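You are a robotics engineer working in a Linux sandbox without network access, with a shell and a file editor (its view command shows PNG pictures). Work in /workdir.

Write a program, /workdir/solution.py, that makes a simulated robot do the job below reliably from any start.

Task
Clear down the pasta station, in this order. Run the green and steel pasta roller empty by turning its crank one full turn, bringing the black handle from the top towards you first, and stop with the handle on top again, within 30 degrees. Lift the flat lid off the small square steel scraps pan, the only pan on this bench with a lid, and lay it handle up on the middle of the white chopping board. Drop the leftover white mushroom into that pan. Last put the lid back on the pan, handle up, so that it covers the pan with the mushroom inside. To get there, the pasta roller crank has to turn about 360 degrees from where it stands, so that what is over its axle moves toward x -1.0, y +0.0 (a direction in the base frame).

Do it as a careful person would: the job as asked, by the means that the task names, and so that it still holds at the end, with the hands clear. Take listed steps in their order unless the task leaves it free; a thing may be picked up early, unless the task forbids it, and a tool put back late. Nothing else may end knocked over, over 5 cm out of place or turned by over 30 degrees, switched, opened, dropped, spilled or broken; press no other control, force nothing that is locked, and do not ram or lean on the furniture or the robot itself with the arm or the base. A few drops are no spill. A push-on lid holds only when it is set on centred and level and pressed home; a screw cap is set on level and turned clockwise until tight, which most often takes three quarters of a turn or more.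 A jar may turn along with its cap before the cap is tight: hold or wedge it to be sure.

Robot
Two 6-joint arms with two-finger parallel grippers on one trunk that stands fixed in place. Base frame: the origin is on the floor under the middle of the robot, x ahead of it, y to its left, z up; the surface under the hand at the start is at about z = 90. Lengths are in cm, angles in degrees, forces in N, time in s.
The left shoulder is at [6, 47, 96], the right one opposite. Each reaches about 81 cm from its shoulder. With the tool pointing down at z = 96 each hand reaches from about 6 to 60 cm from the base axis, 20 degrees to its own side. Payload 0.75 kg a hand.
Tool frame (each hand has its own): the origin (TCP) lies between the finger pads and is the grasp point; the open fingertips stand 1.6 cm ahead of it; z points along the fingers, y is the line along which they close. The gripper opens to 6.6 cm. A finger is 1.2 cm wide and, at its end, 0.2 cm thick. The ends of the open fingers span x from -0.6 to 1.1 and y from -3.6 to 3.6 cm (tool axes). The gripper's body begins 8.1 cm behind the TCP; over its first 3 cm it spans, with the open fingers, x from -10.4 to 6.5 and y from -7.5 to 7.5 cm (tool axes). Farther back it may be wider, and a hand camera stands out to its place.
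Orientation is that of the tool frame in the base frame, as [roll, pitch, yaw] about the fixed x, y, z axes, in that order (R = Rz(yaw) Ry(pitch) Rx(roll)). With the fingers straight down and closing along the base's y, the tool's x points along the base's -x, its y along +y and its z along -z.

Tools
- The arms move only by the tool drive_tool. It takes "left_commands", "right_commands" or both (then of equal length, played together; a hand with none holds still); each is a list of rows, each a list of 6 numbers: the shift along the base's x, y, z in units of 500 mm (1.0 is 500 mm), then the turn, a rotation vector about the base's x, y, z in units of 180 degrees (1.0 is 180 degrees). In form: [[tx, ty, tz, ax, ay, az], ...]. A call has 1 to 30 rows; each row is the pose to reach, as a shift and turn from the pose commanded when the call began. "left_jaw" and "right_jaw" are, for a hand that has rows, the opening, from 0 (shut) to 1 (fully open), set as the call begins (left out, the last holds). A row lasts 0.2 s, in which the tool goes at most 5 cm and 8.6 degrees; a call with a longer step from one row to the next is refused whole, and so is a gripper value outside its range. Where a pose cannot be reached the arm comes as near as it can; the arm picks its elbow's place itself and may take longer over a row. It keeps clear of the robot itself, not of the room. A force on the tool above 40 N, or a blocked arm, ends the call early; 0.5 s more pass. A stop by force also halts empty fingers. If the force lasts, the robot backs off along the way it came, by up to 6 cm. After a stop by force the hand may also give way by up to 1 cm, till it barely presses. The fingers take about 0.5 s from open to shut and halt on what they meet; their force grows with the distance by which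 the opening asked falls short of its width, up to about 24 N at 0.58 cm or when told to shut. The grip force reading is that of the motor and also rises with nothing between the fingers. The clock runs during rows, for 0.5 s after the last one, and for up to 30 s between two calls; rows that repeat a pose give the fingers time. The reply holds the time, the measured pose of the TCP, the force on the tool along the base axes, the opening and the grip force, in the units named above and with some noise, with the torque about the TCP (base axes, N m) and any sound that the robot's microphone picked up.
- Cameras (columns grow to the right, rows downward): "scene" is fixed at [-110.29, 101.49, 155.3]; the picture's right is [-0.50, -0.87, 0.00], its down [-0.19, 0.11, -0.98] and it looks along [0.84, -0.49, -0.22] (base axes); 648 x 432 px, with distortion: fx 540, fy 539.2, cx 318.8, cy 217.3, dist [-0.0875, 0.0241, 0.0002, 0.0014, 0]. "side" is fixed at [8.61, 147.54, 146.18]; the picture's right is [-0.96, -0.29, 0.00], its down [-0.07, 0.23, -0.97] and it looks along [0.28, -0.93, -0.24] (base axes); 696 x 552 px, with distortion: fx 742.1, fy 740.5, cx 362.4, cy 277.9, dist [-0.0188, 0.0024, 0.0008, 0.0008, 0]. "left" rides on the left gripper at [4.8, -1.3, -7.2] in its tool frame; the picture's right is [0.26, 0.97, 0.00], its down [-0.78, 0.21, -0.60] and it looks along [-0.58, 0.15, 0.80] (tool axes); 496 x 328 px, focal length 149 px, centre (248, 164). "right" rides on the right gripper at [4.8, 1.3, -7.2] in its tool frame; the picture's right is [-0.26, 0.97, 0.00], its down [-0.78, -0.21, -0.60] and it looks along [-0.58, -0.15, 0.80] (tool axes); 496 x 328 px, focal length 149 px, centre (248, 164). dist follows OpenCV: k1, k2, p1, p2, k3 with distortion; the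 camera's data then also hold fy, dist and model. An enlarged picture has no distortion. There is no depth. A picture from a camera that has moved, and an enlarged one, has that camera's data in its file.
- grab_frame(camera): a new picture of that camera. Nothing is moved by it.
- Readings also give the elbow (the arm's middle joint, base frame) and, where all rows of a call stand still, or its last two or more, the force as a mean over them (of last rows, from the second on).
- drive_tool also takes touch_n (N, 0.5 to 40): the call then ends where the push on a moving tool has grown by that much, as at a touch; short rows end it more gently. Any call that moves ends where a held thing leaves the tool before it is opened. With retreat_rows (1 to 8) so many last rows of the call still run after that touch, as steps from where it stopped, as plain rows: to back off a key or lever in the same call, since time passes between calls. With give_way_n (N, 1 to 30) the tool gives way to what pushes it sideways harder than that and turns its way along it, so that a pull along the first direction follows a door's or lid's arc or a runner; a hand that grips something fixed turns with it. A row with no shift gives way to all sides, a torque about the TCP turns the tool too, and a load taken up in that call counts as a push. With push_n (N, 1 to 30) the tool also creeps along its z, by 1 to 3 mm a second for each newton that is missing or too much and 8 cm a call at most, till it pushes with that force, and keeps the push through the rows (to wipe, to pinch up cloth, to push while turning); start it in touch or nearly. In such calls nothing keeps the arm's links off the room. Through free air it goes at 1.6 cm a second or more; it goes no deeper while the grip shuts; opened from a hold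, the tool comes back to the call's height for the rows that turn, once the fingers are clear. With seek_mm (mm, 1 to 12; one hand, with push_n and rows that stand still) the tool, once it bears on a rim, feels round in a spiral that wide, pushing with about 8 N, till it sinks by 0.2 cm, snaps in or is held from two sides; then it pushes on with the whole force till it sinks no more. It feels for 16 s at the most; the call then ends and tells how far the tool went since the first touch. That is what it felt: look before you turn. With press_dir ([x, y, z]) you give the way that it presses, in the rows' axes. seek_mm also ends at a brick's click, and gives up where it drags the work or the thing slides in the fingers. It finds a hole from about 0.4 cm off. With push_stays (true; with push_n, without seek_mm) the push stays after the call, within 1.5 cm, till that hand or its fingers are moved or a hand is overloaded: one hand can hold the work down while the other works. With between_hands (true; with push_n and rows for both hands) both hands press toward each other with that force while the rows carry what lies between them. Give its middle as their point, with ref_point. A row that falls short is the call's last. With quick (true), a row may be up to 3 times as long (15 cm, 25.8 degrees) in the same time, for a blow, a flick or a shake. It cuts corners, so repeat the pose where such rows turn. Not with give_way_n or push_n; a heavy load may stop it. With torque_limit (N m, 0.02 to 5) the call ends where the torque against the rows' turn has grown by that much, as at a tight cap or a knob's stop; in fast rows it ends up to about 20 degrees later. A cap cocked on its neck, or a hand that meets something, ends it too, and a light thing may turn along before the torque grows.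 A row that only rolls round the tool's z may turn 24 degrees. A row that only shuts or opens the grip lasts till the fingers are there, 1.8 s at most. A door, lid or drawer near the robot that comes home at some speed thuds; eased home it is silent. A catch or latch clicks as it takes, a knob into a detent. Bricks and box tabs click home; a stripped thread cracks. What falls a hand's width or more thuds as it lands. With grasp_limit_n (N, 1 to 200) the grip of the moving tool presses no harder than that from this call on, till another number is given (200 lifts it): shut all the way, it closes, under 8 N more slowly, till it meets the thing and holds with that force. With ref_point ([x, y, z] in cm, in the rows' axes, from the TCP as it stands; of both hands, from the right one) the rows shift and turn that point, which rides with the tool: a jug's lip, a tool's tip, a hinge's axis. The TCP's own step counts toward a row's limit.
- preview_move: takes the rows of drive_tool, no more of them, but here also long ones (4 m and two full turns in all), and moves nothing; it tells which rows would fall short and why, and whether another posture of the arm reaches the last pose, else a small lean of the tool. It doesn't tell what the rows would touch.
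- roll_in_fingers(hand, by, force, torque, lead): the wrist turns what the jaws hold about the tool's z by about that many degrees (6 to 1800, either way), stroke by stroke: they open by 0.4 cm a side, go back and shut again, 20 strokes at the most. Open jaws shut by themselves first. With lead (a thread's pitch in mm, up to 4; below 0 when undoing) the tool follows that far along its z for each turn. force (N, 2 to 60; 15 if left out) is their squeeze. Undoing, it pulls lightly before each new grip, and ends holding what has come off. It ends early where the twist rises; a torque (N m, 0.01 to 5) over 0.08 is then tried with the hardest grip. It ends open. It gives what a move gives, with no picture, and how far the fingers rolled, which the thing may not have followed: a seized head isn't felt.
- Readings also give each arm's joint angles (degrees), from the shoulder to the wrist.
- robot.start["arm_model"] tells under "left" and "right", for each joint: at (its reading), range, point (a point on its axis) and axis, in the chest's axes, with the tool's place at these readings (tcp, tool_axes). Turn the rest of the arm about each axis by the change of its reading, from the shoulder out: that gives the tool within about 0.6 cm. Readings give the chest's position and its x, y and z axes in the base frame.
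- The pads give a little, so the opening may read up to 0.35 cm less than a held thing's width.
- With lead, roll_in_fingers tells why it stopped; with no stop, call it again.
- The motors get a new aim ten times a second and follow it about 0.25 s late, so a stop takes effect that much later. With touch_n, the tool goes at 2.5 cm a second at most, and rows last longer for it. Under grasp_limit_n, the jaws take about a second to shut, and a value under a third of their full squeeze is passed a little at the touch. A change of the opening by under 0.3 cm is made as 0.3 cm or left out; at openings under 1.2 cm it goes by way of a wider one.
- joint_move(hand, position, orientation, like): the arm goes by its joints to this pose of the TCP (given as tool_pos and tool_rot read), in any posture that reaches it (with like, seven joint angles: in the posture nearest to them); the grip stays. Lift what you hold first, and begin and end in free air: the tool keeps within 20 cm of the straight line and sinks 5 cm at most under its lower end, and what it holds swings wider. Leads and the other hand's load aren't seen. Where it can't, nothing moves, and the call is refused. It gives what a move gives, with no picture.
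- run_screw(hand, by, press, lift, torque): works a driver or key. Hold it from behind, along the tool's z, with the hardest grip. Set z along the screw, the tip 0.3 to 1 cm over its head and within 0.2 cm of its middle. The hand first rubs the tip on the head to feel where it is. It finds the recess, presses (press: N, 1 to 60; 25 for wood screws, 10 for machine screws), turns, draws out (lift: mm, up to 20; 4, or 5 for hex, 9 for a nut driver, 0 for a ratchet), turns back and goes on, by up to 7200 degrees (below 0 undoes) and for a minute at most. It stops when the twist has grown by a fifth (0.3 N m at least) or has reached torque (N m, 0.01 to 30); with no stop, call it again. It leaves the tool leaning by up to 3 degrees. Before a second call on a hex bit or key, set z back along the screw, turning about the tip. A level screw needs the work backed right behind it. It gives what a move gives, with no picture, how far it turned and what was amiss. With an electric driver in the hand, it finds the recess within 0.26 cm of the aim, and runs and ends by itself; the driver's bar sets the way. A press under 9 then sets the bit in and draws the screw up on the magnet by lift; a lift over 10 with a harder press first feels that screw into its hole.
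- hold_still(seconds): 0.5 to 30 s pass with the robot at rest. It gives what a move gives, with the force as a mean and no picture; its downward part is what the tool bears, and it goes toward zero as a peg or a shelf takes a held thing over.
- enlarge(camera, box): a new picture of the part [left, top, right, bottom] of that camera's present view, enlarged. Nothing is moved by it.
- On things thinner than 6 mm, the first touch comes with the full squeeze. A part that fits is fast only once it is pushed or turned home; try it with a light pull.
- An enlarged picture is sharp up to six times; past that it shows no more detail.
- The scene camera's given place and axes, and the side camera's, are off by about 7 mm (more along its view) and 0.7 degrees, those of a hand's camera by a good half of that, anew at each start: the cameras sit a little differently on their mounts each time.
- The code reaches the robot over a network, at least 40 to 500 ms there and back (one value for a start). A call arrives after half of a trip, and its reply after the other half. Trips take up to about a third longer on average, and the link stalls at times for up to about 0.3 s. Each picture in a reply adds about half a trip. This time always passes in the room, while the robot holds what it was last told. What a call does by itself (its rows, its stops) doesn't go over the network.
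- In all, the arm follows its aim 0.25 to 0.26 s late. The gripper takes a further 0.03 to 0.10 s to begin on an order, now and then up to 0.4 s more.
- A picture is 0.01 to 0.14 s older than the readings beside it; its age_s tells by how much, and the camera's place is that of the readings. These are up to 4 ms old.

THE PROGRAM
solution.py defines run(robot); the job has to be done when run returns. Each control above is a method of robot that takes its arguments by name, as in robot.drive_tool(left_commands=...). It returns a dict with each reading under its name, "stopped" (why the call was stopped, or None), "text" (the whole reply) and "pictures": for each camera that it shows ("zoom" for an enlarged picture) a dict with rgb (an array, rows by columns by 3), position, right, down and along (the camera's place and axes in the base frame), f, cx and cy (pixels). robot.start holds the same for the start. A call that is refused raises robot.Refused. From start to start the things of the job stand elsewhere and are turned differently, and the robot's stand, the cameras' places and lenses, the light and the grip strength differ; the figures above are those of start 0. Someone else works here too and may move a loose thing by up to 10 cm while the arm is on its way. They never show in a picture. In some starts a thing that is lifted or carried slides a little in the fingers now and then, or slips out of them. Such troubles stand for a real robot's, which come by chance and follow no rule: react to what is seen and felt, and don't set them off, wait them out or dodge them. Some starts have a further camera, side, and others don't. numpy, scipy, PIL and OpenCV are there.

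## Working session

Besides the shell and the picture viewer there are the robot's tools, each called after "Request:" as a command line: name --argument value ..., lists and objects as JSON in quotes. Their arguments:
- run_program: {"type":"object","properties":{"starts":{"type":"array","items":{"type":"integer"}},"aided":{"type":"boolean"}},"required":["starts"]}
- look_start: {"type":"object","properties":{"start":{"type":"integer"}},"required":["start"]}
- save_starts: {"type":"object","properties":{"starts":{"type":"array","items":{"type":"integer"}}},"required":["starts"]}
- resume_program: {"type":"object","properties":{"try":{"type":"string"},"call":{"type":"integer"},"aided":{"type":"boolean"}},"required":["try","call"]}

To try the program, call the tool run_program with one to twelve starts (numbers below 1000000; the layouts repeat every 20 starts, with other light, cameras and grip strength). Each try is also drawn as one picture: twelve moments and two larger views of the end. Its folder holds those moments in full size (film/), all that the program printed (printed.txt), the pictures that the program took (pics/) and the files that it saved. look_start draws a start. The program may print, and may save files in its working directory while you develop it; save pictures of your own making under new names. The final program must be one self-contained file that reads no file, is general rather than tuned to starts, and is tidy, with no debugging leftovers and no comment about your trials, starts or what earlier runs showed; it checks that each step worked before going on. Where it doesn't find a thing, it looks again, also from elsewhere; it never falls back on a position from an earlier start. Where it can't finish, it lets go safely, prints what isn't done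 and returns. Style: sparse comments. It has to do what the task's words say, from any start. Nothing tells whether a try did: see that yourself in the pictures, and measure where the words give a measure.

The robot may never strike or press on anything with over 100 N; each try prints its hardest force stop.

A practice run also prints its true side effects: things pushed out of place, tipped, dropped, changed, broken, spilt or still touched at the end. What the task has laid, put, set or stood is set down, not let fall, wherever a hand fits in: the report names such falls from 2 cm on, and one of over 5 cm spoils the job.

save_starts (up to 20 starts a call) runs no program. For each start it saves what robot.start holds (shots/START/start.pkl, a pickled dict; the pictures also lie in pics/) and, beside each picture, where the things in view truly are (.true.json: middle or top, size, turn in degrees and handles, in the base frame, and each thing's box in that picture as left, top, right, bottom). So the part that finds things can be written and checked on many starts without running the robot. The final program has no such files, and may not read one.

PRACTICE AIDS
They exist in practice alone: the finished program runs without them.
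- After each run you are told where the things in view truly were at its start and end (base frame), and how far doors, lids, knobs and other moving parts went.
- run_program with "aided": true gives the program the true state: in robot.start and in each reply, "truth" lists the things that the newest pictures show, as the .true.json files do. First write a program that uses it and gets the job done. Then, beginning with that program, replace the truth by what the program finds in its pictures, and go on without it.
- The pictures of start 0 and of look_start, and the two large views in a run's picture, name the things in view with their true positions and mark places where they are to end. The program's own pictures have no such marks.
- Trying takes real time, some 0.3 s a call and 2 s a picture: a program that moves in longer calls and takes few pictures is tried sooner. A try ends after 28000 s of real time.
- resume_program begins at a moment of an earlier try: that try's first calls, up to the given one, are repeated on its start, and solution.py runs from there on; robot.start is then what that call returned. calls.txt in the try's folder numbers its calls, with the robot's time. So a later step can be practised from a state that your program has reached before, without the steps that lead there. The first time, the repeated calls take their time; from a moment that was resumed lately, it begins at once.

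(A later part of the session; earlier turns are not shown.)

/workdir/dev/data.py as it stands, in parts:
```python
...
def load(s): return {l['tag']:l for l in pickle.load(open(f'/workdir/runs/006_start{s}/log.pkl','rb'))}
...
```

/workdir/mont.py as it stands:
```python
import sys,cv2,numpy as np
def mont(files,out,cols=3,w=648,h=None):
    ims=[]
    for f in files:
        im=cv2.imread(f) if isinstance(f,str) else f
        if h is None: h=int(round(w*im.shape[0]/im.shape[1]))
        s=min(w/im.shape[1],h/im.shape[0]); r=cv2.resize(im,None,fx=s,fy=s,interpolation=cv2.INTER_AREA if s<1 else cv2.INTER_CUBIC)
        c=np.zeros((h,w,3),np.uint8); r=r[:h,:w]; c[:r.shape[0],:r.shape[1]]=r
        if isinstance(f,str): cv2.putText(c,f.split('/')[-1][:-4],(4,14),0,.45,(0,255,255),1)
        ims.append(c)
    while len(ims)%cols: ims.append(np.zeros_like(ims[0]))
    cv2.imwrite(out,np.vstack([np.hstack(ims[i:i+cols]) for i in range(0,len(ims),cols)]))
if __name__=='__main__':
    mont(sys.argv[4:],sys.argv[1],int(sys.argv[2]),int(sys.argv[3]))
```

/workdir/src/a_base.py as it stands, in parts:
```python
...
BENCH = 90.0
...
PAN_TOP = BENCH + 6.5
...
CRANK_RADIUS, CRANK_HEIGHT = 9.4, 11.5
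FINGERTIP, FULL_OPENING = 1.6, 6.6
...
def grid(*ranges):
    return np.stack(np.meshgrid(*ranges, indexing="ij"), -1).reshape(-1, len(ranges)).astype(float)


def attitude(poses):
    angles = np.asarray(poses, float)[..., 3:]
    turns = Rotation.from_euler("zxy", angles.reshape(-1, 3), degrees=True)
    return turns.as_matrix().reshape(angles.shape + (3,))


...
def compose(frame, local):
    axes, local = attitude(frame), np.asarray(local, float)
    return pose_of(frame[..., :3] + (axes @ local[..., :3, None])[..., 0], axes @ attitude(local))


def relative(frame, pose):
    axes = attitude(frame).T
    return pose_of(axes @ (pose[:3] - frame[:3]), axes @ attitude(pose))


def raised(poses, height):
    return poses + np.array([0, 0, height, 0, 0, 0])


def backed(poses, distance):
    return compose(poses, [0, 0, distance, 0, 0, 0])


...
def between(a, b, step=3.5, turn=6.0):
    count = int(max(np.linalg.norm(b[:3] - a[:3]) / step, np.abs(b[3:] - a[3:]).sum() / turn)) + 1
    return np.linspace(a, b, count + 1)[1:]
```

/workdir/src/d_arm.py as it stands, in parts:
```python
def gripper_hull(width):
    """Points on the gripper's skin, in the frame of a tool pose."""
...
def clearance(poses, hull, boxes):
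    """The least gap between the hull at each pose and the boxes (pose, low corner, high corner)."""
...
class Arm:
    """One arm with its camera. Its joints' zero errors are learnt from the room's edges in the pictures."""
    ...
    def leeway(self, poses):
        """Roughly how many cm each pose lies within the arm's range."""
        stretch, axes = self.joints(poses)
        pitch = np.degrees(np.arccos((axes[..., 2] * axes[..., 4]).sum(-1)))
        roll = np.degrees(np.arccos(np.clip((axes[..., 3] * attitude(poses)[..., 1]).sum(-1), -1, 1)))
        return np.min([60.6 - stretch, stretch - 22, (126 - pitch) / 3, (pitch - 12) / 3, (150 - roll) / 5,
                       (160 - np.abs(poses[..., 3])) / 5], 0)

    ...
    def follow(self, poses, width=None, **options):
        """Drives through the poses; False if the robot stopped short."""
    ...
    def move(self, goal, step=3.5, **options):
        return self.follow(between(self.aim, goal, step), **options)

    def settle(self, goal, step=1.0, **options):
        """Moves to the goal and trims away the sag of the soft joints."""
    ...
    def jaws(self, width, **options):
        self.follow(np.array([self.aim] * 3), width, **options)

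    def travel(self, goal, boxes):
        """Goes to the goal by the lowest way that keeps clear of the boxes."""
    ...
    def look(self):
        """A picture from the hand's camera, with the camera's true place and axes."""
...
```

```bash
cd /workdir; cat tools_truth.py; python3 -c "
import json,glob
for s in range(20):
    T={}
    for f in glob.glob(f'shots/{s}/pics/*.true.json'):
        j=json.load(open(f)); j=j if isinstance(j,list) else j.get('things',j)
        for t in j: T[t['name']]=t
    print(s,T['pasta roller crank']['pivot'][:2],T.get('mushroom',{}).get('centre'),end=' | ')"
```

```text
import json,glob,pickle
def truth(s):
    out={}
    for f in sorted(glob.glob(f'shots/{s}/pics/*.true.json')):
        for t in json.load(open(f))['things']:
            out.setdefault(t['name'],t)
    return out
0 [58.5, 41.0] [50.7, 24.7, 91.5] | 1 [58.5, 36.0] [33.3, 22.3, 91.5] | 2 [63.5, 46.0] [38.1, 25.5, 91.5] | 3 [58.5, 41.0] [32.4, 21.0, 91.5] | 4 [68.5, 51.0] [55.2, 41.4, 91.5] | 5 [58.5, 41.0] [47.0, 38.2, 91.5] | 6 [58.5, 36.0] [47.0, 25.1, 91.5] | 7 [58.5, 41.0] [55.0, 23.6, 91.5] | 8 [63.5, 46.0] [58.1, 28.1, 91.5] | 9 [58.5, 41.0] [47.7, 29.2, 91.5] | 10 [58.5, 41.0] [52.0, 29.5, 91.5] | 11 [58.5, 41.0] [42.4, 30.3, 91.5] | 12 [63.5, 46.0] [39.6, 18.9, 91.5] | 13 [58.5, 51.0] [41.5, 36.7, 91.5] | 14 [58.5, 36.0] [50.8, 20.2, 91.5] | 15 [58.5, 41.0] [41.2, 33.9, 91.5] | 16 [58.5, 41.0] [35.5, 29.4, 91.5] | 17 [58.5, 46.0] [30.7, 29.6, 91.5] | 18 [63.5, 46.0] [44.7, 39.7, 91.5] | 19 [58.5, 46.0] [41.5, 40.7, 91.5] | 
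```

Request:
run_program --starts '[2,4]' --aided true

```text
start 2: the program ran to its end; ended at 92 s after 57 calls; force stops 2, the hardest at 40 N; side effects: none; picture: runs/007_start2/film.png
truly, at the start (base frame, cm): pasta roller crank middle [63.5, 41.9, 108.9], turned to 0.0 degrees (shut 0.0, open 360.0); sixth-size lid middle [53.0, 14.0, 98.1], turned 0.0 degrees; white prep board middle [51.0, -15.0, 90.6], turned 90.0 degrees; mushroom middle [38.1, 25.5, 91.5], turned 107.0 degrees; sixth-size pan middle [53.0, 14.0, 93.2], turned 0.0 degrees; ramekin of garlic oil middle [42.0, -63.0, 92.0], turned 0.0 degrees; pizza base middle [49.0, -45.0, 90.3], turned 0.0 degrees; measuring jug middle [48.0, -75.0, 97.2], turned 90.0 degrees
truly, at the end (base frame, cm): pasta roller crank middle [70.9, 41.9, 101.8], turned to 272.1 degrees (shut 0.0, open 360.0); sixth-size lid middle [53.0, 14.0, 98.1], turned 0.0 degrees; white prep board middle [51.0, -15.0, 90.6], turned 90.0 degrees; mushroom middle [38.1, 25.5, 91.5], turned 107.0 degrees; sixth-size pan middle [53.0, 14.0, 93.2], turned 0.0 degrees; stand mixer speed dial middle [80.5, 35.3, 118.8], turned to 0.0 degrees (shut 0.0, open 120.0); back pasta roll middle [63.5, 57.0, 101.5], turned to 272.1 degrees (shut 0.0, open 360.0); front pasta roll middle [59.3, 57.0, 101.5], turned to -272.1 degrees (shut 0.0, open 360.0); stand mixer middle [89.0, 28.0, 101.2], turned 90.0 degrees; stand mixer head middle [87.9, 28.0, 118.6], turned to 0.0 degrees (shut 0.0, open 50.0); ramekin of garlic oil middle [42.0, -63.0, 92.0], turned 0.0 degrees; pizza base middle [49.0, -45.0, 90.3], turned 0.0 degrees; stand mixer beater middle [96.0, 28.0, 103.1], turned to 0.0 degrees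 (shut 0.0, open 180.0); mixer bowl middle [96.0, 29.8, 101.6], turned 90.0 degrees; measuring jug middle [48.0, -75.0, 97.2], turned 90.0 degrees; bag of flour middle [98.0, 60.0, 99.4], turned 90.0 degrees
truly, parts that move: pasta roller crank turns from 0 (shut) to 360 (open) degrees: 0 at the start, 0 to 275 on the way, 272.1 at the end; front pasta roll turns from 0 (shut) to 360 (open) degrees: 0 at the start, -275 to 0 on the way, -272.1 at the end; back pasta roll turns from 0 (shut) to 360 (open) degrees: 0 at the start, 0 to 275 on the way, 272.1 at the end; stand mixer speed dial turns from 0 (shut) to 120 (open) degrees: 0 at the start, 0 to 0 on the way, 0 at the end; stand mixer head turns from 0 (shut) to 50 (open) degrees: 0 at the start, 0 to 0 on the way, 0 at the end; stand mixer beater turns from 0 (shut) to 180 (open) degrees: 0 at the start, 0 to 0 on the way, 0 at the end
ng 52.1 r 8.7 [53.4] 
plan 52 100 [20.  0. 18.] clear 3.4 lee 6.2
   at err [-0.   0.  -0.1] trim [0.3 0.  0.2] F [-20.2, 6.1, -8.9] w 3.4 ang 52.8 r 9.4 [53.7] 
   shut err [-0.1  0.  -0.1] trim [0.3 0.  0.2] F [-19.5, 5.6, -3.2] w 2.14 ang 52.8 r 9.4 [53.3] 
   end err [ 0.  -0.1  0.2] trim [0.3 0.  0.2] F [-1.5, -2.5, 4.6] w 2.14 ang 98.7 r 9.3 [98.6] 
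plan 99 145 [15.  0. 18.] clear 1.6 lee 8.0
   at err [-0.  -0.1 -0.1] trim [ 0.4 -0.1  0.1] F [-18.0, 6.0, -5.4] w 3.43 ang 99.3 r 9.4 [104.8] 
   shut err [ 0.1 -0.1 -0.1] trim [ 0.4 -0.1  0.1] F [-8.6, 0.5, 0.7] w 2.14 ang 99.2 r 9.4 [104.7] 
   end err [-0.1 -0.2 -0. ] trim [ 0.4 -0.1  0.1] F [-2.7, -2.3, 5.1] w 2.14 ang 144.7 r 9.5 [149.4] 
plan 145 215 [ 0. 10. 18.] clear 1.1 lee 3.9
   at err [ 0.  0. -0.] trim [ 0.4 -0.2  0.3] F [-26.2, 6.4, -5.6] w 3.43 ang 144.8 r 9.4 [146.6] 
   shut err [ 0.  -0.   0.1] trim [ 0.4 -0.2  0.3] F [-15.1, 3.8, -0.5] w 2.14 ang 144.6 r 9.4 [144.3] 
   end err [ 0.  -0.2 -0.1] trim [ 0.4 -0.2  0.3] F [1.1, -2.1, 3.1] w 2.07 ang 214.6 r 9.5 [214.0] 
plan 215 260 [35. 10. 18.] clear 1.3 lee 5.2
   at err [0.  0.  0.1] trim [ 0.4 -0.2  0.6] F [-20.3, 6.1, -0.7] w 3.4 ang 214.9 r 9.3 [211.0] 
   shut err [-0.  0.  0.] trim [ 0.4 -0.2  0.6] F [-26.0, 8.2, 0.4] w 2.14 ang 214.5 r 9.4 [214.1] 
   end err [ 0.2 -0.1 -1.4] trim [ 0.4 -0.2  0.6] F [11.7, -4.9, -1.0] w 1.87 ang 251.9 r 10.0 [251.9] 
plan 252 310 [40. 30. 18.] clear 1.3 lee 2.1
   at err [ 0.1  0.  -0. ] trim [ 0.4 -0.1  0.6] F [-31.6, 7.7, -5.9] w 3.37 ang 251.9 r 9.5 [248.9] 
   shut err [ 0.1  0.  -0.1] trim [ 0.4 -0.1  0.6] F [16.0, -5.3, 10.8] w 2.14 ang 251.2 r 9.5 [251.0] 
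   end err [0. 0. 0.] trim [0. 0. 0.] F [-16.2, 6.0, -5.7] w 2.11 ang 268.9 r 9.4 [268.5] stopped in row 13 (left hand): the force on the tool passed its limit at 40 N (the readings are from after the stop); the commanded pose is now the measured one
plan 269 360 [45. 30. 18.] clear 1.3 lee 2.3
   at err [-0.1  0.1 -0.5] trim [ 0.1  0.2 -0.5] F [-22.9, 6.7, -5.4] w 3.4 ang 266.0 r 9.3 [268.6] 
   shut err [-0.1  0.1 -0.3] trim [ 0.1  0.2 -0.5] F [-20.0, 6.0, -0.2] w 2.14 ang 266.9 r 9.4 [265.8] 
   end err [0. 0. 0.] trim [0. 0. 0.] F [-16.5, 7.7, -3.8] w 2.14 ang 275.6 r 9.4 [275.0] stopped in row 9 (left hand): the force on the tool passed its limit at 40 N (the readings are from after the stop); the commanded pose is now the measured one
   out err [ 0.5 -0.2 -1.5] trim [0. 0. 0.] F [20.7, -7.4, 0.8] w 4.52 ang 338.3 r 4.7 [272.1]

start 4: the program ran to its end; ended at 53 s after 35 calls; force stops 0; side effects: none; picture: runs/007_start4/film.png
truly, at the start (base frame, cm): pasta roller crank middle [68.5, 46.9, 108.9], turned to 0.0 degrees (shut 0.0, open 360.0); sixth-size lid middle [58.0, 19.0, 98.1], turned 0.0 degrees; white prep board middle [56.0, -10.0, 90.6], turned 90.0 degrees; mushroom middle [55.2, 41.4, 91.5], turned 96.0 degrees; sixth-size pan middle [58.0, 19.0, 93.2], turned 0.0 degrees; ramekin of garlic oil middle [47.0, -58.0, 92.0], turned 0.0 degrees; pizza base middle [54.0, -40.0, 90.3], turned 0.0 degrees; measuring jug middle [53.0, -70.0, 97.2], turned 90.0 degrees
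truly, at the end (base frame, cm): pasta roller crank middle [63.7, 46.9, 95.8], turned to 139.8 degrees (shut 0.0, open 360.0); sixth-size lid middle [58.0, 19.0, 98.1], turned 0.0 degrees; white prep board middle [56.0, -10.0, 90.6], turned 90.0 degrees; mushroom middle [55.2, 41.4, 91.5], turned 96.0 degrees; sixth-size pan middle [58.0, 19.0, 93.2], turned 0.0 degrees; front pasta roll middle [64.3, 62.0, 101.5], turned to -139.8 degrees (shut 0.0, open 360.0); back pasta roll middle [68.5, 62.0, 101.5], turned to 139.8 degrees (shut 0.0, open 360.0); stand mixer middle [94.0, 33.0, 101.2], turned 90.0 degrees; ramekin of garlic oil middle [47.0, -58.0, 92.0], turned 0.0 degrees; stand mixer speed dial middle [85.5, 40.3, 118.8], turned to 0.0 degrees (shut 0.0, open 120.0); pizza base middle [54.0, -40.0, 90.3], turned 0.0 degrees; measuring jug middle [53.0, -70.0, 97.2], turned 90.0 degrees; stand mixer head middle [92.9, 33.0, 118.6], turned to 0.0 degrees (shut 0.0, open 50.0); mixer bowl middle [101.0, 34.8, 101.6], turned 90.0 degrees; stand mixer beater middle [101.0, 33.0, 103.1], turned to 0.0 degrees (shut 0.0, open 180.0)
truly, parts that move: pasta roller crank turns from 0 (shut) to 360 (open) degrees: 0 at the start, -4.5 to 139.8 on the way, 139.8 at the end; front pasta roll turns from 0 (shut) to 360 (open) degrees: 0 at the start, -139.8 to 4.5 on the way, -139.8 at the end; stand mixer speed dial turns from 0 (shut) to 120 (open) degrees: 0 at the start, 0 to 0 on the way, 0 at the end; back pasta roll turns from 0 (shut) to 360 (open) degrees: 0 at the start, -4.5 to 139.8 on the way, 139.8 at the end; stand mixer head turns from 0 (shut) to 50 (open) degrees: 0 at the start, 0 to 0 on the way, 0 at the end; stand mixer beater turns from 0 (shut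) to 180 (open) degrees: 0 at the start, 0 to 0 on the way, 0 at the end
[-2.1  0.6  3.9 -2.   2.9]
[-1.5  0.5  3.4 -2.5  3.3]
[ 68.5  51.  101.5   0.    0.    0. ] [55.2 41.4 91.5  0.   0.   0. ]
plan 0 50 [50. 30. 18.] clear 4.2 lee 4.9
   at err [ 0.1 -0.  -0.1] trim [0.1 0.3 0.7] F [-19.8, 3.0, -9.7] w 4.51 ang -0.8 r 9.3 [0.0] 
   shut err [ 0.2 -0.  -0.3] trim [0.1 0.3 0.7] F [0.7, 0.8, 0.6] w 2.13 ang -1.1 r 9.1 [-4.5] 
   end err [0.2 0.9 1. ] trim [0.1 0.3 0.7] F [12.4, -1.4, 9.3] w 2.13 ang 44.5 r 9.9 [40.6] 
plan 44 100 [25. 10. 18.] clear 3.1 lee 3.6
   at err [-0.  -0.   0.1] trim [0.1 0.4 0.6] F [-28.1, 4.3, -13.9] w 3.46 ang 44.3 r 9.5 [40.7] 
   shut err [-0.  0.  0.] trim [0.1 0.4 0.6] F [-14.3, 1.3, 0.0] w 2.13 ang 44.4 r 9.4 [42.4] 
   end err [-0.   1.5  0.8] trim [0.1 0.4 0.6] F [-2.2, 5.6, 6.9] w 2.13 ang 95.0 r 9.3 [95.2] 
plan 95 145 [10. 20. 10.] clear 1.5 lee 4.9
   at err [-0.1 -0.1 -0.1] trim [0.2 0.2 0.3] F [-25.6, 3.4, -10.0] w 3.46 ang 95.8 r 9.5 [103.9] 
   shut err [-0.1 -0.1 -0.2] trim [0.2 0.2 0.3] F [-30.9, 2.2, -3.6] w 2.03 ang 96.1 r 9.5 [104.0] 
   end err [0. 0. 0.] trim [0. 0. 0.] F [-11.8, 1.4, -4.8] w 0.0 ang 117.9 r 9.9 [130.0] stopped in row 5 (left hand): the held thing left the tool; the commanded pose is now the measured one
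plan 118 215 [-5. 30. 18.] clear 1.0 lee 0.4
   at err [-0.1 -0.  -0.5] trim [-0.2 -0.4 -0.2] F [14.3, -0.7, 4.2] w 3.39 ang 120.5 r 9.7 [139.3] 
   shut err [-0.2 -0.1 -1.2] trim [-0.2 -0.4 -0.2] F [7.8, -0.4, -0.9] w 0.0 ang 123.1 r 10.2 [139.8] 
   out err [-1.1  2.7 -8.6] trim [-0.2 -0.4 -0.2] F [-13.6, 2.8, -1.8] w 4.48 ang 112.2 r 9.3 [139.8]
```

```bash
cd /workdir; head -12 runs/007_start2/printed.txt; ls runs/007_start2 runs/007_start2/pics runs/007_start2/film; sed -n 40,57p runs/007_start2/calls.txt | cut -c1-220
```

```text
[ 0.5 -0.6 -0.2 -0.1 -0.8]
[-0.3  0.1 -0.4 -0.4 -1.9]
[ 63.5  46.  101.5   0.    0.    0. ] [38.1 25.5 91.5  0.   0.   0. ]
plan 0 50 [40. 20. 10.] clear 4.1 lee 5.5
   at err [-0.1 -0.  -0.2] trim [0.2 0.  0.3] F [-22.3, 5.3, -11.3] w 4.49 ang 0.4 r 9.2 [0.0] 
   shut err [-0.  -0.  -0.1] trim [0.2 0.  0.3] F [-11.3, 2.9, 0.1] w 2.01 ang 0.2 r 9.3 [1.1] 
   end err [ 0.4 -0.2 -0.7] trim [0.2 0.  0.3] F [18.8, -6.8, 0.1] w 1.8 ang 52.1 r 8.7 [53.4] 
plan 52 100 [20.  0. 18.] clear 3.4 lee 6.2
   at err [-0.   0.  -0.1] trim [0.3 0.  0.2] F [-20.2, 6.1, -8.9] w 3.4 ang 52.8 r 9.4 [53.7] 
   shut err [-0.1  0.  -0.1] trim [0.3 0.  0.2] F [-19.5, 5.6, -3.2] w 2.14 ang 52.8 r 9.4 [53.3] 
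   end err [ 0.  -0.1  0.2] trim [0.3 0.  0.2] F [-1.5, -2.5, 4.6] w 2.14 ang 98.7 r 9.3 [98.6] 
plan 99 145 [15.  0. 18.] clear 1.6 lee 8.0
runs/007_start2:
calls.txt
film
film.png
pics
printed.txt
solution.py

runs/007_start2/film:
00_0s.png
01_6s.png
02_18s.png
03_26s.png
04_38s.png
05_43s.png
06_56s.png
07_62s.png
08_72s.png
09_79s.png
10_92s.png
11_92s.png

runs/007_start2/pics:
000_left.json
000_left.png
000_right.json
000_right.png
000_scene.json
000_scene.png
000_side.json
000_side.png
002_left.json
002_left.png
003_left.json
003_left.png
006_left.json
006_left.png
007_left.json
007_left.png
009_left.json
009_left.png
018_left.json
018_left.png
026_left.json
026_left.png
034_left.json
034_left.png
043_left.json
043_left.png
052_left.json
052_left.png
061_left.json
061_left.png
070_left.json
070_left.png
40 67.9 s drive_tool
41 68.1 s grab_frame
42 70.2 s drive_tool
43 71.3 s drive_tool
44 72.3 s drive_tool
45 74.0 s drive_tool
46 77.3 s drive_tool
47 79.0 s drive_tool
48 79.2 s grab_frame
49 80.7 s drive_tool
50 81.8 s drive_tool
51 82.9 s drive_tool
52 84.0 s drive_tool
53 85.7 s drive_tool
54 88.0 s drive_tool
55 89.9 s drive_tool
56 90.1 s grab_frame
57 91.7 s drive_tool
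```

View /workdir/runs/007_start2/film.png

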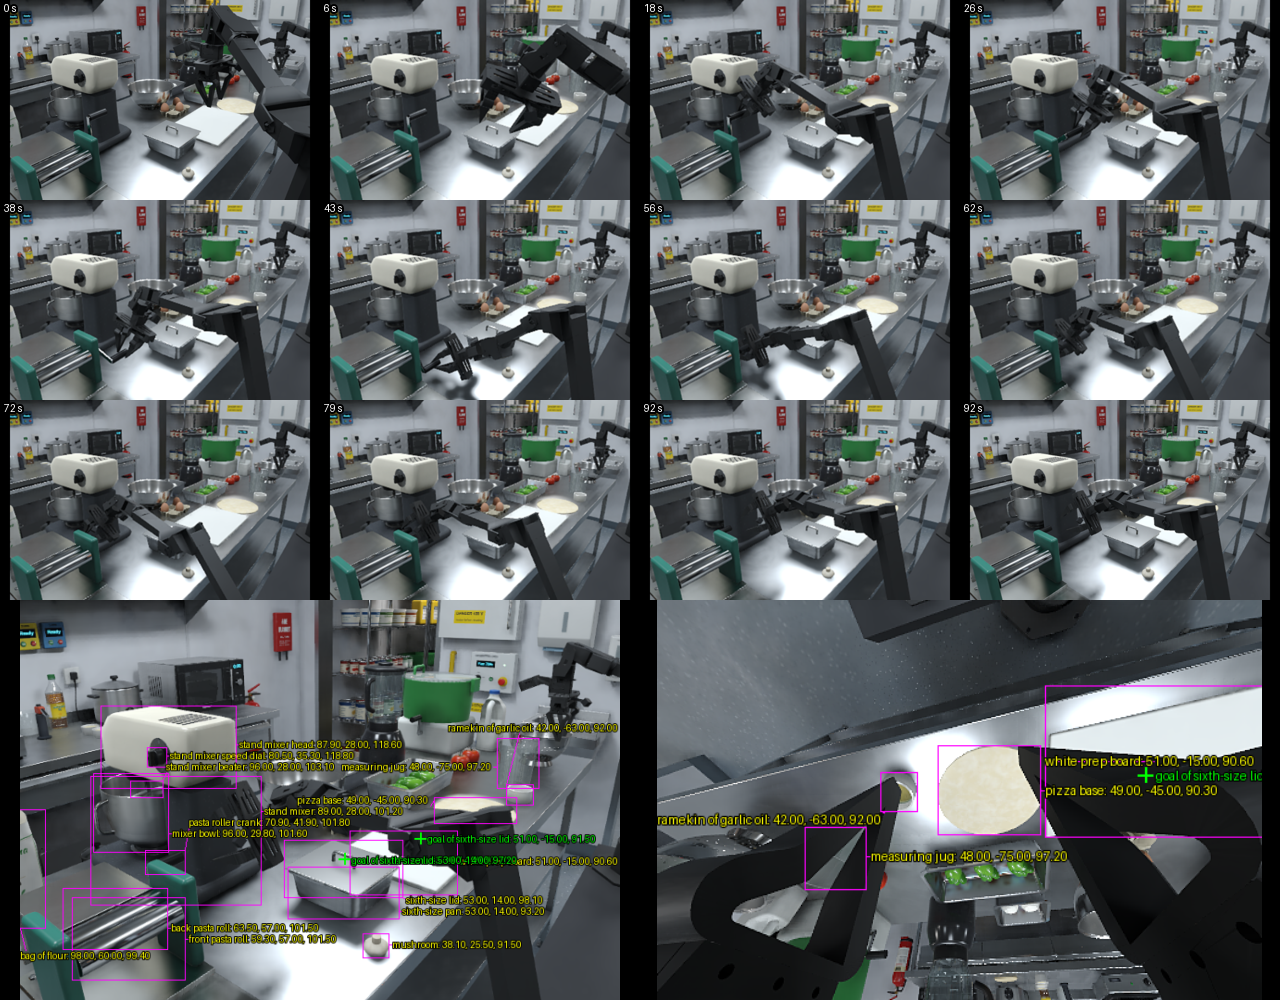

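```bash
cd /workdir; python3 mont.py my/a.png 3 640 runs/007_start2/film/08* runs/007_start2/film/09* runs/007_start2/pics/061_left.png runs/007_start4/film/0[479]*; ls runs/007_start4/film
```

```text
00_0s.png
01_7s.png
02_13s.png
03_18s.png
04_23s.png
05_29s.png
06_29s.png
07_35s.png
08_40s.png
09_48s.png
10_53s.png
11_53s.png
```

View /workdir/my/a.png

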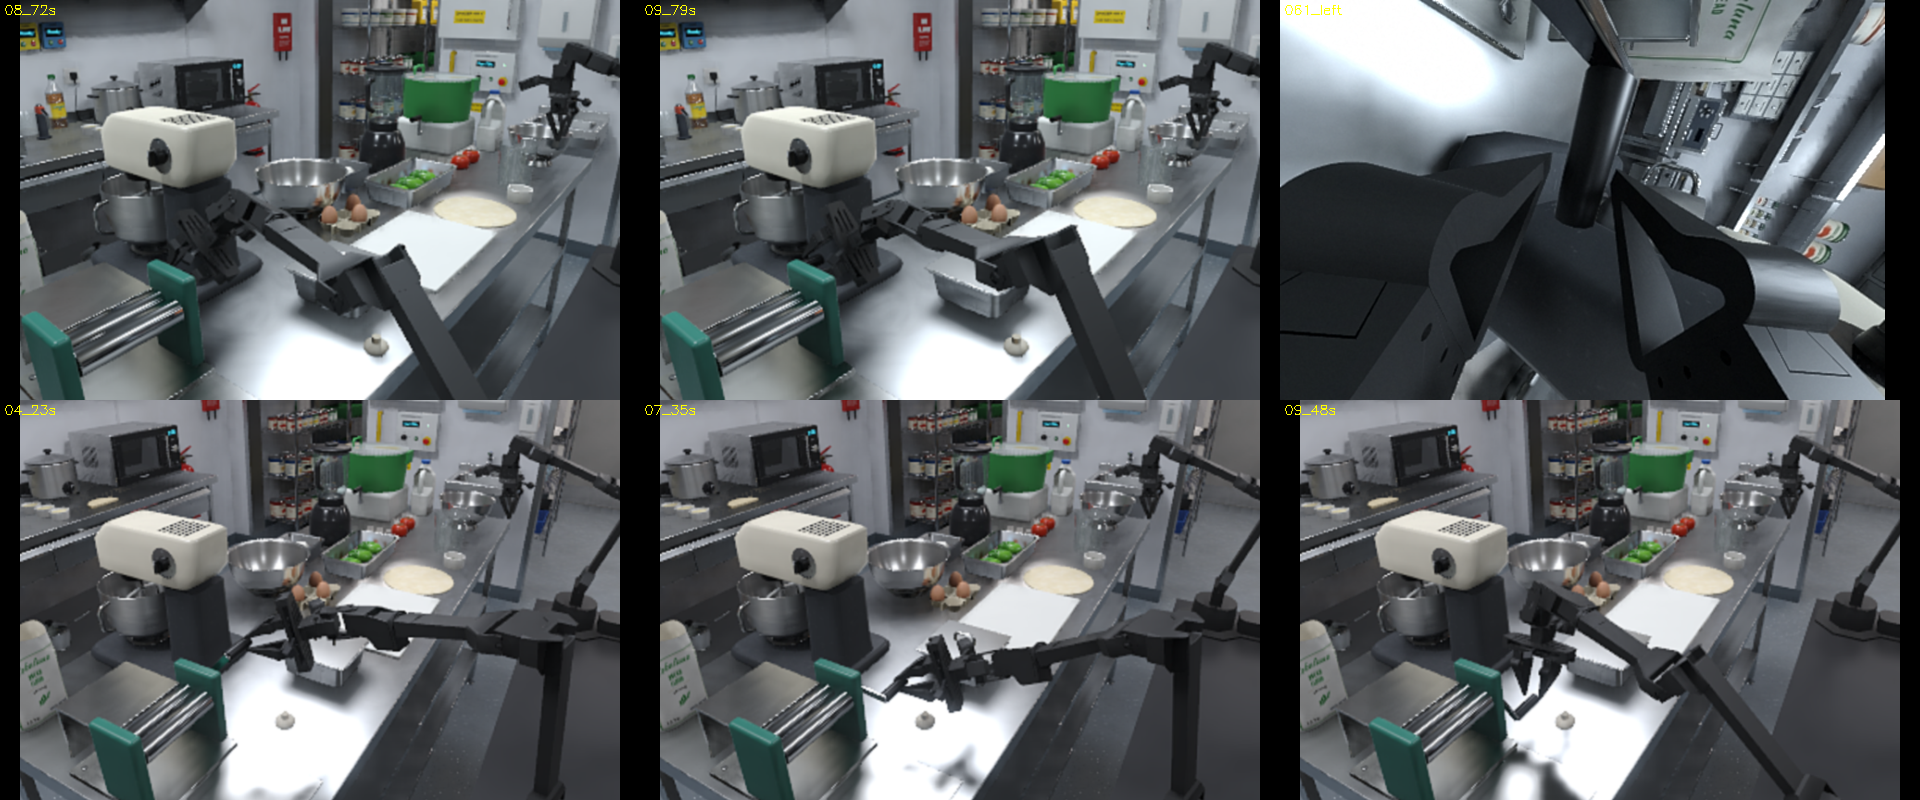

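```bash
cd /workdir/src && cat > t_crank.py <<'E'
import pickle
def run(robot):
    T={t['name']:t for t in robot.start['truth']}; log=[]
    L=Arm(robot,'left',np.eye(3))
    bench=(np.zeros(6),np.array([-99,-199,0]),np.array([199,199,BENCH]))
    for p in ([22,34,122,-10,0,-35],[28,48,122,-50,0,-35]):
        L.travel(np.array(p,float),[bench]); L.look()
        r=robot.grab_frame(camera='left'); T.update({t['name']:t for t in r['truth']})
    roller=np.r_[T['pasta roller crank']['pivot'],0,0,0]; mush=np.r_[T['mushroom']['centre'],0,0,0]; pan=np.r_[T['sixth-size pan']['centre'][:2],PAN_TOP,0,0,0]
    body=(roller,np.array([-6.5,-1.9,-12]),np.array([14,23,5.6]))
    boxes=[(raised(bench[0],-1),)+bench[1:],body,(mush,np.full(3,-2.3),np.array([2.3,2.3,2.6])),(pan,np.array([-8.7,-8,-7]),np.array([8.7,8,4])),(roller,np.array([13,-40,-12]),np.array([50,0,30]))]
    def grips(angles,tilts,side,depth):
        a=np.radians(angles); local=np.stack(np.broadcast_arrays(-CRANK_RADIUS*np.sin(a),-6.8,CRANK_RADIUS*np.cos(a),-90,side,-tilts),-1)
        P=compose(roller,local); P[...,:3]+=attitude(P)[...,2]*(FINGERTIP-depth)[...,None]; return P
    def plan(a):
        o=grid(np.arange(-10,70,5),np.unique(np.minimum([25,35,45,55,65],360-a)),[1,.75],[12,20],[1.2,2.0]); f=np.linspace(0,1,9)
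        t0,arc,share,side,depth=o.T[:,:,None]
        tilts=t0+f*arc*share; P=grips(a+f*arc,tilts,side,depth)
        c=clearance(P,gripper_hull(2.6),boxes).min(1); l=L.leeway(P).min(1)
        s=4*np.minimum(c,1.2)+2*np.minimum(l,1.5)+.15*np.minimum(l,6)+o[:,1]/30+2*o[:,2]+o[:,4]-np.maximum(tilts.max(1)-80,0)/5-np.abs(tilts.mean(1)-45)/100+o[:,3]/200
        i=s.argmax(); print('plan',round(a),o[i],'clear %.1f lee %.1f'%(c[i],l[i]),end=' | '); return between(P[i,0],P[i,0]).tolist()+[p for u,v in zip(P[i],P[i,1:]) for p in between(u,v,turn=5)],o[i]
    def angle(near,depth):
        h=relative(roller,backed(L.pose,depth-FINGERTIP)); a=np.degrees(np.arctan2(-h[0],h[2])); return near+(a-near+180)%360-180,np.hypot(h[0],h[2])
    def now(): return [t['now'] for t in L.reading.get('truth',[]) if t['name']=='pasta roller crank']
    a=0; n=0
    while a<350 and n<14:
        P,o=plan(a); P=np.array(P); n+=1
        if a==0:
            L.travel(backed(P[0],10),boxes+[(roller,np.array([-1.1,-8.5,0]),np.array([1.1,0,10.5]))]); L.look(); w=6.6
        else:
            w=max([3.4]+[w for w in (4.5,5.5) if clearance(between(L.aim,P[0]),gripper_hull(w),boxes).min()>1.2]); L.jaws(w)
        L.settle(P[0]); v=L.look(); v.cache={}; log.append((v,roller,now(),a)); print('w',w,'at',now(),end=' ')
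        L.jaws(0); print('shut',L.width,now(),end=' ')
        if L.width<1: break
        L.follow(P); print('end',(L.pose-L.aim).round(1)[:3],'F',np.round(L.reading['left_wrist_force']),'w',L.width,'ang %.0f r %.1f'%angle(a,o[4]),now(),(L.reading['stopped'] or '')[:70])
        a=angle(a,o[4])[0]
        L.trim*=0; L.move(L.pose)
    L.jaws(5); L.move(backed(L.aim,10)); v=L.look(); log.append((v,roller,now(),a))
    pickle.dump([(v.__dict__,r,n,a) for v,r,n,a in log],open('crank.pkl','wb'))
E
cat a_base.py b_view.py d_arm.py t_crank.py > ../solution.py
```

```text
(no output)
```

Request:
run_program --starts '[2,4,5]' --aided true

```text
start 2: the program ran to its end; ended at 177 s after 108 calls; force stops 8, the hardest at 40 N; side effects: none; picture: runs/008_start2/film.png
truly, at the start (base frame, cm): pasta roller crank middle [63.5, 41.9, 108.9], turned to 0.0 degrees (shut 0.0, open 360.0); sixth-size lid middle [53.0, 14.0, 98.1], turned 0.0 degrees; white prep board middle [51.0, -15.0, 90.6], turned 90.0 degrees; mushroom middle [38.1, 25.5, 91.5], turned 107.0 degrees; sixth-size pan middle [53.0, 14.0, 93.2], turned 0.0 degrees; ramekin of garlic oil middle [42.0, -63.0, 92.0], turned 0.0 degrees; pizza base middle [49.0, -45.0, 90.3], turned 0.0 degrees; measuring jug middle [48.0, -75.0, 97.2], turned 90.0 degrees
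truly, at the end (base frame, cm): pasta roller crank middle [70.8, 41.9, 102.7], turned to 278.9 degrees (shut 0.0, open 360.0); sixth-size lid middle [53.0, 14.0, 98.1], turned 0.0 degrees; white prep board middle [51.0, -15.0, 90.6], turned 90.0 degrees; mushroom middle [38.1, 25.5, 91.5], turned 107.0 degrees; sixth-size pan middle [53.0, 14.0, 93.2], turned 0.0 degrees; stand mixer speed dial middle [80.5, 35.3, 118.8], turned to 0.0 degrees (shut 0.0, open 120.0); back pasta roll middle [63.5, 57.0, 101.5], turned to 278.9 degrees (shut 0.0, open 360.0); front pasta roll middle [59.3, 57.0, 101.5], turned to -278.9 degrees (shut 0.0, open 360.0); stand mixer middle [89.0, 28.0, 101.2], turned 90.0 degrees; stand mixer head middle [87.9, 28.0, 118.6], turned to 0.0 degrees (shut 0.0, open 50.0); ramekin of garlic oil middle [42.0, -63.0, 92.0], turned 0.0 degrees; stand mixer beater middle [96.0, 28.0, 103.1], turned to 0.0 degrees (shut 0.0, open 180.0); pizza base middle [49.0, -45.0, 90.3], turned 0.0 degrees; mixer bowl middle [96.0, 29.8, 101.6], turned 90.0 degrees; measuring jug middle [48.0, -75.0, 97.2], turned 90.0 degrees; bag of flour middle [98.0, 60.0, 99.4], turned 90.0 degrees
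truly, parts that move: pasta roller crank turns from 0 (shut) to 360 (open) degrees: 0 at the start, -0.4 to 279 on the way, 278.9 at the end; front pasta roll turns from 0 (shut) to 360 (open) degrees: 0 at the start, -279 to 0.4 on the way, -278.9 at the end; back pasta roll turns from 0 (shut) to 360 (open) degrees: 0 at the start, -0.4 to 279 on the way, 278.9 at the end; stand mixer speed dial turns from 0 (shut) to 120 (open) degrees: 0 at the start, 0 to 0 on the way, 0 at the end; stand mixer head turns from 0 (shut) to 50 (open) degrees: 0 at the start, 0 to 0 on the way, 0 at the end; stand mixer beater turns from 0 (shut) to 180 (open) degrees: 0 at the start, 0 to 0 on the way, 0 at the end
. 12.  2.] clear 3.9 lee 5.3 | w 5.5 at [33.5] shut 1.8 [33.5] end [ 0.1 -0.2  0.3] F [ 7. -2.  5.] w 1.8 ang 86 r 9.3 [85.7] 
plan 86 [ 5. 55.  1. 20.  2.] clear 1.8 lee 6.1 | w 5.5 at [87.6] shut 1.87 [87.6] end [ 0.  -0.2  0. ] F [2. 1. 3.] w 1.8 ang 141 r 9.4 [139.7] 
plan 141 [ 5.   65.    0.75 20.    1.2 ] clear 1.1 lee 5.7 | w 5.5 at [139.9] shut 2.07 [139.5] end [-0.1 -0.1 -0.6] F [ 1. -2.  2.] w 1.87 ang 204 r 9.9 [201.9] 
plan 204 [30.   65.    0.75 20.    2.  ] clear 1.1 lee 5.0 | w 3.4 at [201.0] shut 1.8 [202.6] end [ 0.4 -0.2 -2.3] F [11. -6. -2.] w 1.7 ang 256 r 10.1 [256.1] 
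plan 256 [55. 25.  1. 20.  2.] clear 1.1 lee 5.3 | w 3.4 at [250.8] shut 1.8 [255.7] end [ 0.6 -0.1 -2.5] F [18. -6. -5.] w 1.77 ang 266 r 9.8 [266.1] 
plan 266 [55. 25.  1. 20.  2.] clear 1.0 lee 4.7 | w 3.4 at [260.3] shut 1.84 [264.6] end [0. 0. 0.] F [-5.  3. -2.] w 1.8 ang 272 r 9.5 [271.5] stopped in row 10 (left hand): the force on the tool passed its limit 
plan 272 [45. 35.  1. 20.  2.] clear 1.1 lee 1.7 | w 3.4 at [271.5] shut 1.87 [269.6] end [0. 0. 0.] F [-16.   8.  -4.] w 1.84 ang 273 r 9.5 [272.9] stopped in row 7 (left hand): the force on the tool passed its limit a
plan 273 [45. 35.  1. 20.  2.] clear 1.1 lee 1.7 | w 3.4 at [272.7] shut 1.84 [272.3] end [0. 0. 0.] F [-19.   8.  -3.] w 1.8 ang 277 r 9.5 [276.9] stopped in row 7 (left hand): the force on the tool passed its limit a
plan 277 [45. 35.  1. 20.  2.] clear 1.1 lee 1.5 | w 3.4 at [276.4] shut 1.87 [276.2] end [0. 0. 0.] F [-21.   8.   0.] w 1.8 ang 273 r 9.5 [272.9] stopped in row 5 (left hand): the force on the tool passed its limit a
plan 273 [45. 35.  1. 20.  2.] clear 1.1 lee 1.7 | w 3.4 at [272.7] shut 1.9 [272.7] end [0. 0. 0.] F [-19.   7.  -5.] w 1.84 ang 276 r 9.5 [275.7] stopped in row 7 (left hand): the force on the tool passed its limit a
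plan 276 [45. 35.  1. 20.  2.] clear 1.1 lee 1.5 | w 3.4 at [275.7] shut 1.84 [275.0] end [0. 0. 0.] F [-20.   7.   0.] w 1.8 ang 273 r 9.5 [273.1] stopped in row 6 (left hand): the force on the tool passed its limit a
plan 273 [45. 35.  1. 20.  2.] clear 1.1 lee 1.7 | w 3.4 at [272.9] shut 1.9 [271.4] end [0. 0. 0.] F [-19.   7.  -3.] w 1.84 ang 279 r 9.5 [279.0] stopped in row 7 (left hand): the force on the tool passed its limit a
plan 279 [55. 25.  1. 20.  2.] clear 1.1 lee 4.1 | w 3.4 at [279.0] shut 1.9 [278.9] end [0. 0. 0.] F [-16.   7.  -4.] w 1.84 ang 279 r 9.4 [279.0] stopped in row 7 (left hand): the force on the tool passed its limit a

start 4: the program ran to its end; ended at 173 s after 122 calls; force stops 5, the hardest at 40 N; side effects: none; picture: runs/008_start4/film.png
truly, at the start (base frame, cm): pasta roller crank middle [68.5, 46.9, 108.9], turned to 0.0 degrees (shut 0.0, open 360.0); sixth-size lid middle [58.0, 19.0, 98.1], turned 0.0 degrees; white prep board middle [56.0, -10.0, 90.6], turned 90.0 degrees; mushroom middle [55.2, 41.4, 91.5], turned 96.0 degrees; sixth-size pan middle [58.0, 19.0, 93.2], turned 0.0 degrees; ramekin of garlic oil middle [47.0, -58.0, 92.0], turned 0.0 degrees; pizza base middle [54.0, -40.0, 90.3], turned 0.0 degrees; measuring jug middle [53.0, -70.0, 97.2], turned 90.0 degrees
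truly, at the end (base frame, cm): pasta roller crank middle [75.9, 46.9, 102.2], turned to 275.4 degrees (shut 0.0, open 360.0); sixth-size lid middle [58.0, 19.0, 98.1], turned 0.0 degrees; white prep board middle [56.0, -10.0, 90.6], turned 90.0 degrees; mushroom middle [55.2, 41.4, 91.5], turned 96.0 degrees; sixth-size pan middle [58.0, 19.0, 93.2], turned 0.0 degrees; stand mixer speed dial middle [85.5, 40.3, 118.8], turned to 0.0 degrees (shut 0.0, open 120.0); stand mixer middle [94.0, 33.0, 101.2], turned 90.0 degrees; back pasta roll middle [68.5, 62.0, 101.5], turned to 275.4 degrees (shut 0.0, open 360.0); front pasta roll middle [64.3, 62.0, 101.5], turned to -275.4 degrees (shut 0.0, open 360.0); stand mixer head middle [92.9, 33.0, 118.6], turned to 0.0 degrees (shut 0.0, open 50.0); stand mixer beater middle [101.0, 33.0, 103.1], turned to 0.0 degrees (shut 0.0, open 180.0); mixer bowl middle [101.0, 34.8, 101.6], turned 90.0 degrees; ramekin of garlic oil middle [47.0, -58.0, 92.0], turned 0.0 degrees; pizza base middle [54.0, -40.0, 90.3], turned 0.0 degrees; measuring jug middle [53.0, -70.0, 97.2], turned 90.0 degrees; bag of flour middle [103.0, 65.0, 99.4], turned 90.0 degrees
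truly, parts that move: pasta roller crank turns from 0 (shut) to 360 (open) degrees: 0 at the start, -3 to 286 on the way, 275.4 at the end; front pasta roll turns from 0 (shut) to 360 (open) degrees: 0 at the start, -286 to 3 on the way, -275.4 at the end; stand mixer speed dial turns from 0 (shut) to 120 (open) degrees: 0 at the start, 0 to 0 on the way, 0 at the end; back pasta roll turns from 0 (shut) to 360 (open) degrees: 0 at the start, -3 to 286 on the way, 275.4 at the end; stand mixer head turns from 0 (shut) to 50 (open) degrees: 0 at the start, 0 to 0 on the way, 0 at the end; stand mixer beater turns from 0 (shut) to 180 (open) degrees: 0 at the start, 0 to 0 on the way, 0 at the end
55. 25.  1. 20.  2.] clear 3.8 lee 5.9 | w 6.6 at [0.0] shut 2.1 [-3.0] end [0.5 0.9 0.1] F [17.  2.  5.] w 2.1 ang 22 r 9.3 [20.6] 
plan 22 [45. 35.  1. 20.  2.] clear 3.7 lee 6.4 | w 5.5 at [20.8] shut 2.13 [18.7] end [0.1 1.2 0.7] F [7. 6. 6.] w 2.13 ang 53 r 9.7 [51.9] 
plan 53 [20. 55.  1. 20.  2.] clear 1.3 lee 3.5 | w 5.5 at [52.0] shut 1.93 [51.4] end [0.1 1.6 0.8] F [11.  7.  6.] w 1.82 ang 104 r 9.1 [103.9] 
plan 104 [10. 25.  1. 12.  2.] clear 1.2 lee 5.5 | w 3.4 at [112.4] shut 2.13 [112.1] end [ 0.3  0.6 -0.6] F [21. -1.  5.] w 2.13 ang 133 r 9.6 [139.1] 
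plan 133 [ 0. 25.  1. 20.  2.] clear 1.1 lee 1.5 | w 3.4 at [139.1] shut 2.13 [134.7] end [ 0.2  0.4 -0.3] F [24. -2.  8.] w 2.1 ang 160 r 9.6 [161.9] 
plan 160 [15.   65.    0.75 20.    1.2 ] clear 1.2 lee 3.4 | w 3.4 at [162.7] shut 2.13 [162.2] end [ 0.1  1.4 -0.1] F [7. 2. 5.] w 2.13 ang 225 r 9.5 [227.5] 
plan 225 [45. 35.  1. 20.  2.] clear 1.1 lee 2.4 | w 3.4 at [226.1] shut 2.1 [228.5] end [ 0.3  1.2 -0.9] F [11. -2.  0.] w 1.82 ang 255 r 9.9 [256.8] 
plan 255 [55. 25.  1. 20.  2.] clear 1.1 lee 1.7 | w 3.4 at [254.0] shut 1.93 [257.9] end [ 0.5  1.1 -2.2] F [33. -3. -4.] w 1.82 ang 267 r 9.8 [269.9] 
plan 267 [60.   25.    0.75 20.    2.  ] clear 1.1 lee 2.1 | w 3.4 at [267.6] shut 1.93 [271.2] end [0. 0. 0.] F [-10.   5.  -2.] w 1.85 ang 271 r 9.6 [274.7] stopped in row 9 (left hand): the force on the tool passed its limit a
plan 271 [60.   25.    0.75 20.    2.  ] clear 1.0 lee 1.9 | w 3.4 at [275.5] shut 1.85 [276.1] end [0. 0. 0.] F [-26.   7.  -1.] w 1.82 ang 265 r 9.7 [269.4] stopped in row 6 (left hand): the force on the tool passed its limit a
plan 265 [55.  25.   1.  20.   1.2] clear 1.4 lee 1.5 | w 3.4 at [268.9] shut 2.13 [268.0] end [ 0.5  1.1 -1.6] F [36. -4. -2.] w 2.13 ang 280 r 9.5 [282.4] 
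plan 280 [60.   25.    0.75 20.    2.  ] clear 1.1 lee 1.7 | w 3.4 at [282.6] shut 1.82 [286.0] end [0. 0. 0.] F [-29.   7.   0.] w 1.82 ang 279 r 9.5 [285.4] stopped in row 5 (left hand): the force on the tool passed its limit a
plan 279 [60.   25.    0.75 20.    2.  ] clear 1.1 lee 1.7 | w 3.4 at [285.4] shut 1.82 [285.4] end [0. 0. 0.] F [-29.   7.  -7.] w 1.82 ang 278 r 9.5 [283.5] stopped in row 5 (left hand): the force on the tool passed its limit a
plan 278 [60.   25.    0.75 20.    2.  ] clear 1.1 lee 1.7 | w 3.4 at [283.5] shut 1.82 [280.0] end [0. 0. 0.] F [-29.   8.  -2.] w 1.82 ang 271 r 9.6 [276.7] stopped in row 4 (left hand): the force on the tool passed its limit a

start 5: the program ran to its end; ended at 139 s after 68 calls; force stops 0; side effects: none; picture: runs/008_start5/film.png
truly, at the start (base frame, cm): pasta roller crank middle [58.5, 36.9, 108.9], turned to 0.0 degrees (shut 0.0, open 360.0); sixth-size lid middle [48.0, 9.0, 98.1], turned 0.0 degrees; white prep board middle [46.0, -20.0, 90.6], turned 90.0 degrees; mushroom middle [47.0, 38.2, 91.5], turned 107.0 degrees; sixth-size pan middle [48.0, 9.0, 93.2], turned 0.0 degrees; pizza base middle [44.0, -50.0, 90.3], turned 0.0 degrees; ramekin of garlic oil middle [37.0, -68.0, 92.0], turned 0.0 degrees; measuring jug middle [43.0, -80.0, 97.2], turned 90.0 degrees; front pasta roll middle [54.3, 52.0, 101.5], turned to 0.0 degrees (shut 0.0, open 360.0); washed lettuce heart middle [67.2, -46.0, 92.4], turned 30.0 degrees; washed lettuce heart middle [67.3, -55.1, 92.4], turned 15.0 degrees; third-size pan middle [67.0, -55.0, 93.2], turned 90.0 degrees
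truly, at the end (base frame, cm): pasta roller crank middle [59.1, 36.9, 108.9], turned to 355.2 degrees (shut 0.0, open 360.0); sixth-size lid middle [48.0, 9.0, 98.1], turned 0.0 degrees; white prep board middle [46.0, -20.0, 90.6], turned 90.0 degrees; mushroom middle [38.8, 35.6, 91.5], turned 109.0 degrees; sixth-size pan middle [48.0, 9.0, 93.2], turned 0.0 degrees; front pasta roll middle [54.3, 52.0, 101.5], turned to -355.2 degrees (shut 0.0, open 360.0); back pasta roll middle [58.5, 52.0, 101.5], turned to 355.2 degrees (shut 0.0, open 360.0); stand mixer speed dial middle [75.5, 30.3, 118.8], turned to 0.0 degrees (shut 0.0, open 120.0); pizza base middle [44.0, -50.0, 90.3], turned 0.0 degrees; ramekin of garlic oil middle [37.0, -68.0, 92.0], turned 0.0 degrees; stand mixer head middle [82.9, 23.0, 118.6], turned to 0.0 degrees (shut 0.0, open 50.0); stand mixer middle [84.0, 23.0, 101.2], turned 90.0 degrees; measuring jug middle [43.0, -80.0, 97.2], turned 90.0 degrees; stand mixer beater middle [91.0, 23.0, 103.1], turned to 0.0 degrees (shut 0.0, open 180.0); mixer bowl middle [91.0, 24.8, 101.6], turned 90.0 degrees; washed lettuce heart middle [67.2, -46.0, 92.4], turned 30.0 degrees
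truly, parts that move: pasta roller crank turns from 0 (shut) to 360 (open) degrees: 0 at the start, -0.3 to 355.2 on the way, 355.2 at the end; front pasta roll turns from 0 (shut) to 360 (open) degrees: 0 at the start, -355.2 to 0.3 on the way, -355.2 at the end; back pasta roll turns from 0 (shut) to 360 (open) degrees: 0 at the start, -0.3 to 355.2 on the way, 355.2 at the end; stand mixer speed dial turns from 0 (shut) to 120 (open) degrees: 0 at the start, 0 to 0 on the way, 0 at the end; stand mixer head turns from 0 (shut) to 50 (open) degrees: 0 at the start, 0 to 0 on the way, 0 at the end; stand mixer beater turns from 0 (shut) to 180 (open) degrees: 0 at the start, 0 to 0 on the way, 0 at the end
plan 0 [30.   65.    0.75 12.    2.  ] clear 3.7 lee 4.8 | w 6.6 at [0.0] shut 1.78 [-0.3] end [0.2 0.1 0.2] F [7. 1. 6.] w 1.71 ang 63 r 9.2 [59.9] 
plan 63 [ 5. 55.  1. 20.  2.] clear 1.3 lee 6.1 | w 5.5 at [60.2] shut 1.78 [60.5] end [-0.3 -0.  -0.3] F [-9. -1.  4.] w 1.73 ang 119 r 9.8 [115.9] 
plan 119 [-10.   55.    1.   20.    1.2] clear 1.1 lee 5.4 | w 3.4 at [116.1] shut 2.13 [119.5] end [-0.1 -0.2 -0.2] F [ 2. -3.  4.] w 2.13 ang 174 r 9.6 [177.4] 
plan 174 [10.  65.   1.  20.   1.2] clear 1.4 lee 6.4 | w 3.4 at [177.2] shut 2.13 [175.6] end [0.1 0.3 0.8] F [-14.   1.  10.] w 2.13 ang 244 r 9.1 [248.3] 
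plan 244 [45. 35.  1. 20.  2.] clear 1.1 lee 6.9 | w 3.4 at [243.6] shut 1.78 [245.0] end [ 0.3  0.  -2.6] F [10. -6. -6.] w 1.69 ang 263 r 9.6 [266.4] 
plan 263 [45. 35.  1. 20.  2.] clear 1.0 lee 5.2 | w 3.4 at [261.6] shut 1.76 [264.6] end [ 0.8  0.1 -2.3] F [32. -9. -5.] w 1.69 ang 283 r 9.4 [285.9] 
plan 283 [35.   55.    0.75 12.    2.  ] clear 1.3 lee 2.3 | w 3.4 at [277.8] shut 1.81 [279.5] end [ 0.8 -0.2 -0.9] F [24. -7.  2.] w 1.84 ang 331 r 8.9 [327.1] 
plan 331 [45.         28.95936806  1.         12.          2.        ] clear 3.5 lee 6.6 | w 5.5 at [327.2] shut 1.83 [327.4] end [ 0.5 -0.1 -0.2] F [16. -8.  5.] w 1.81 ang 357 r 9.2 [352.5]
```

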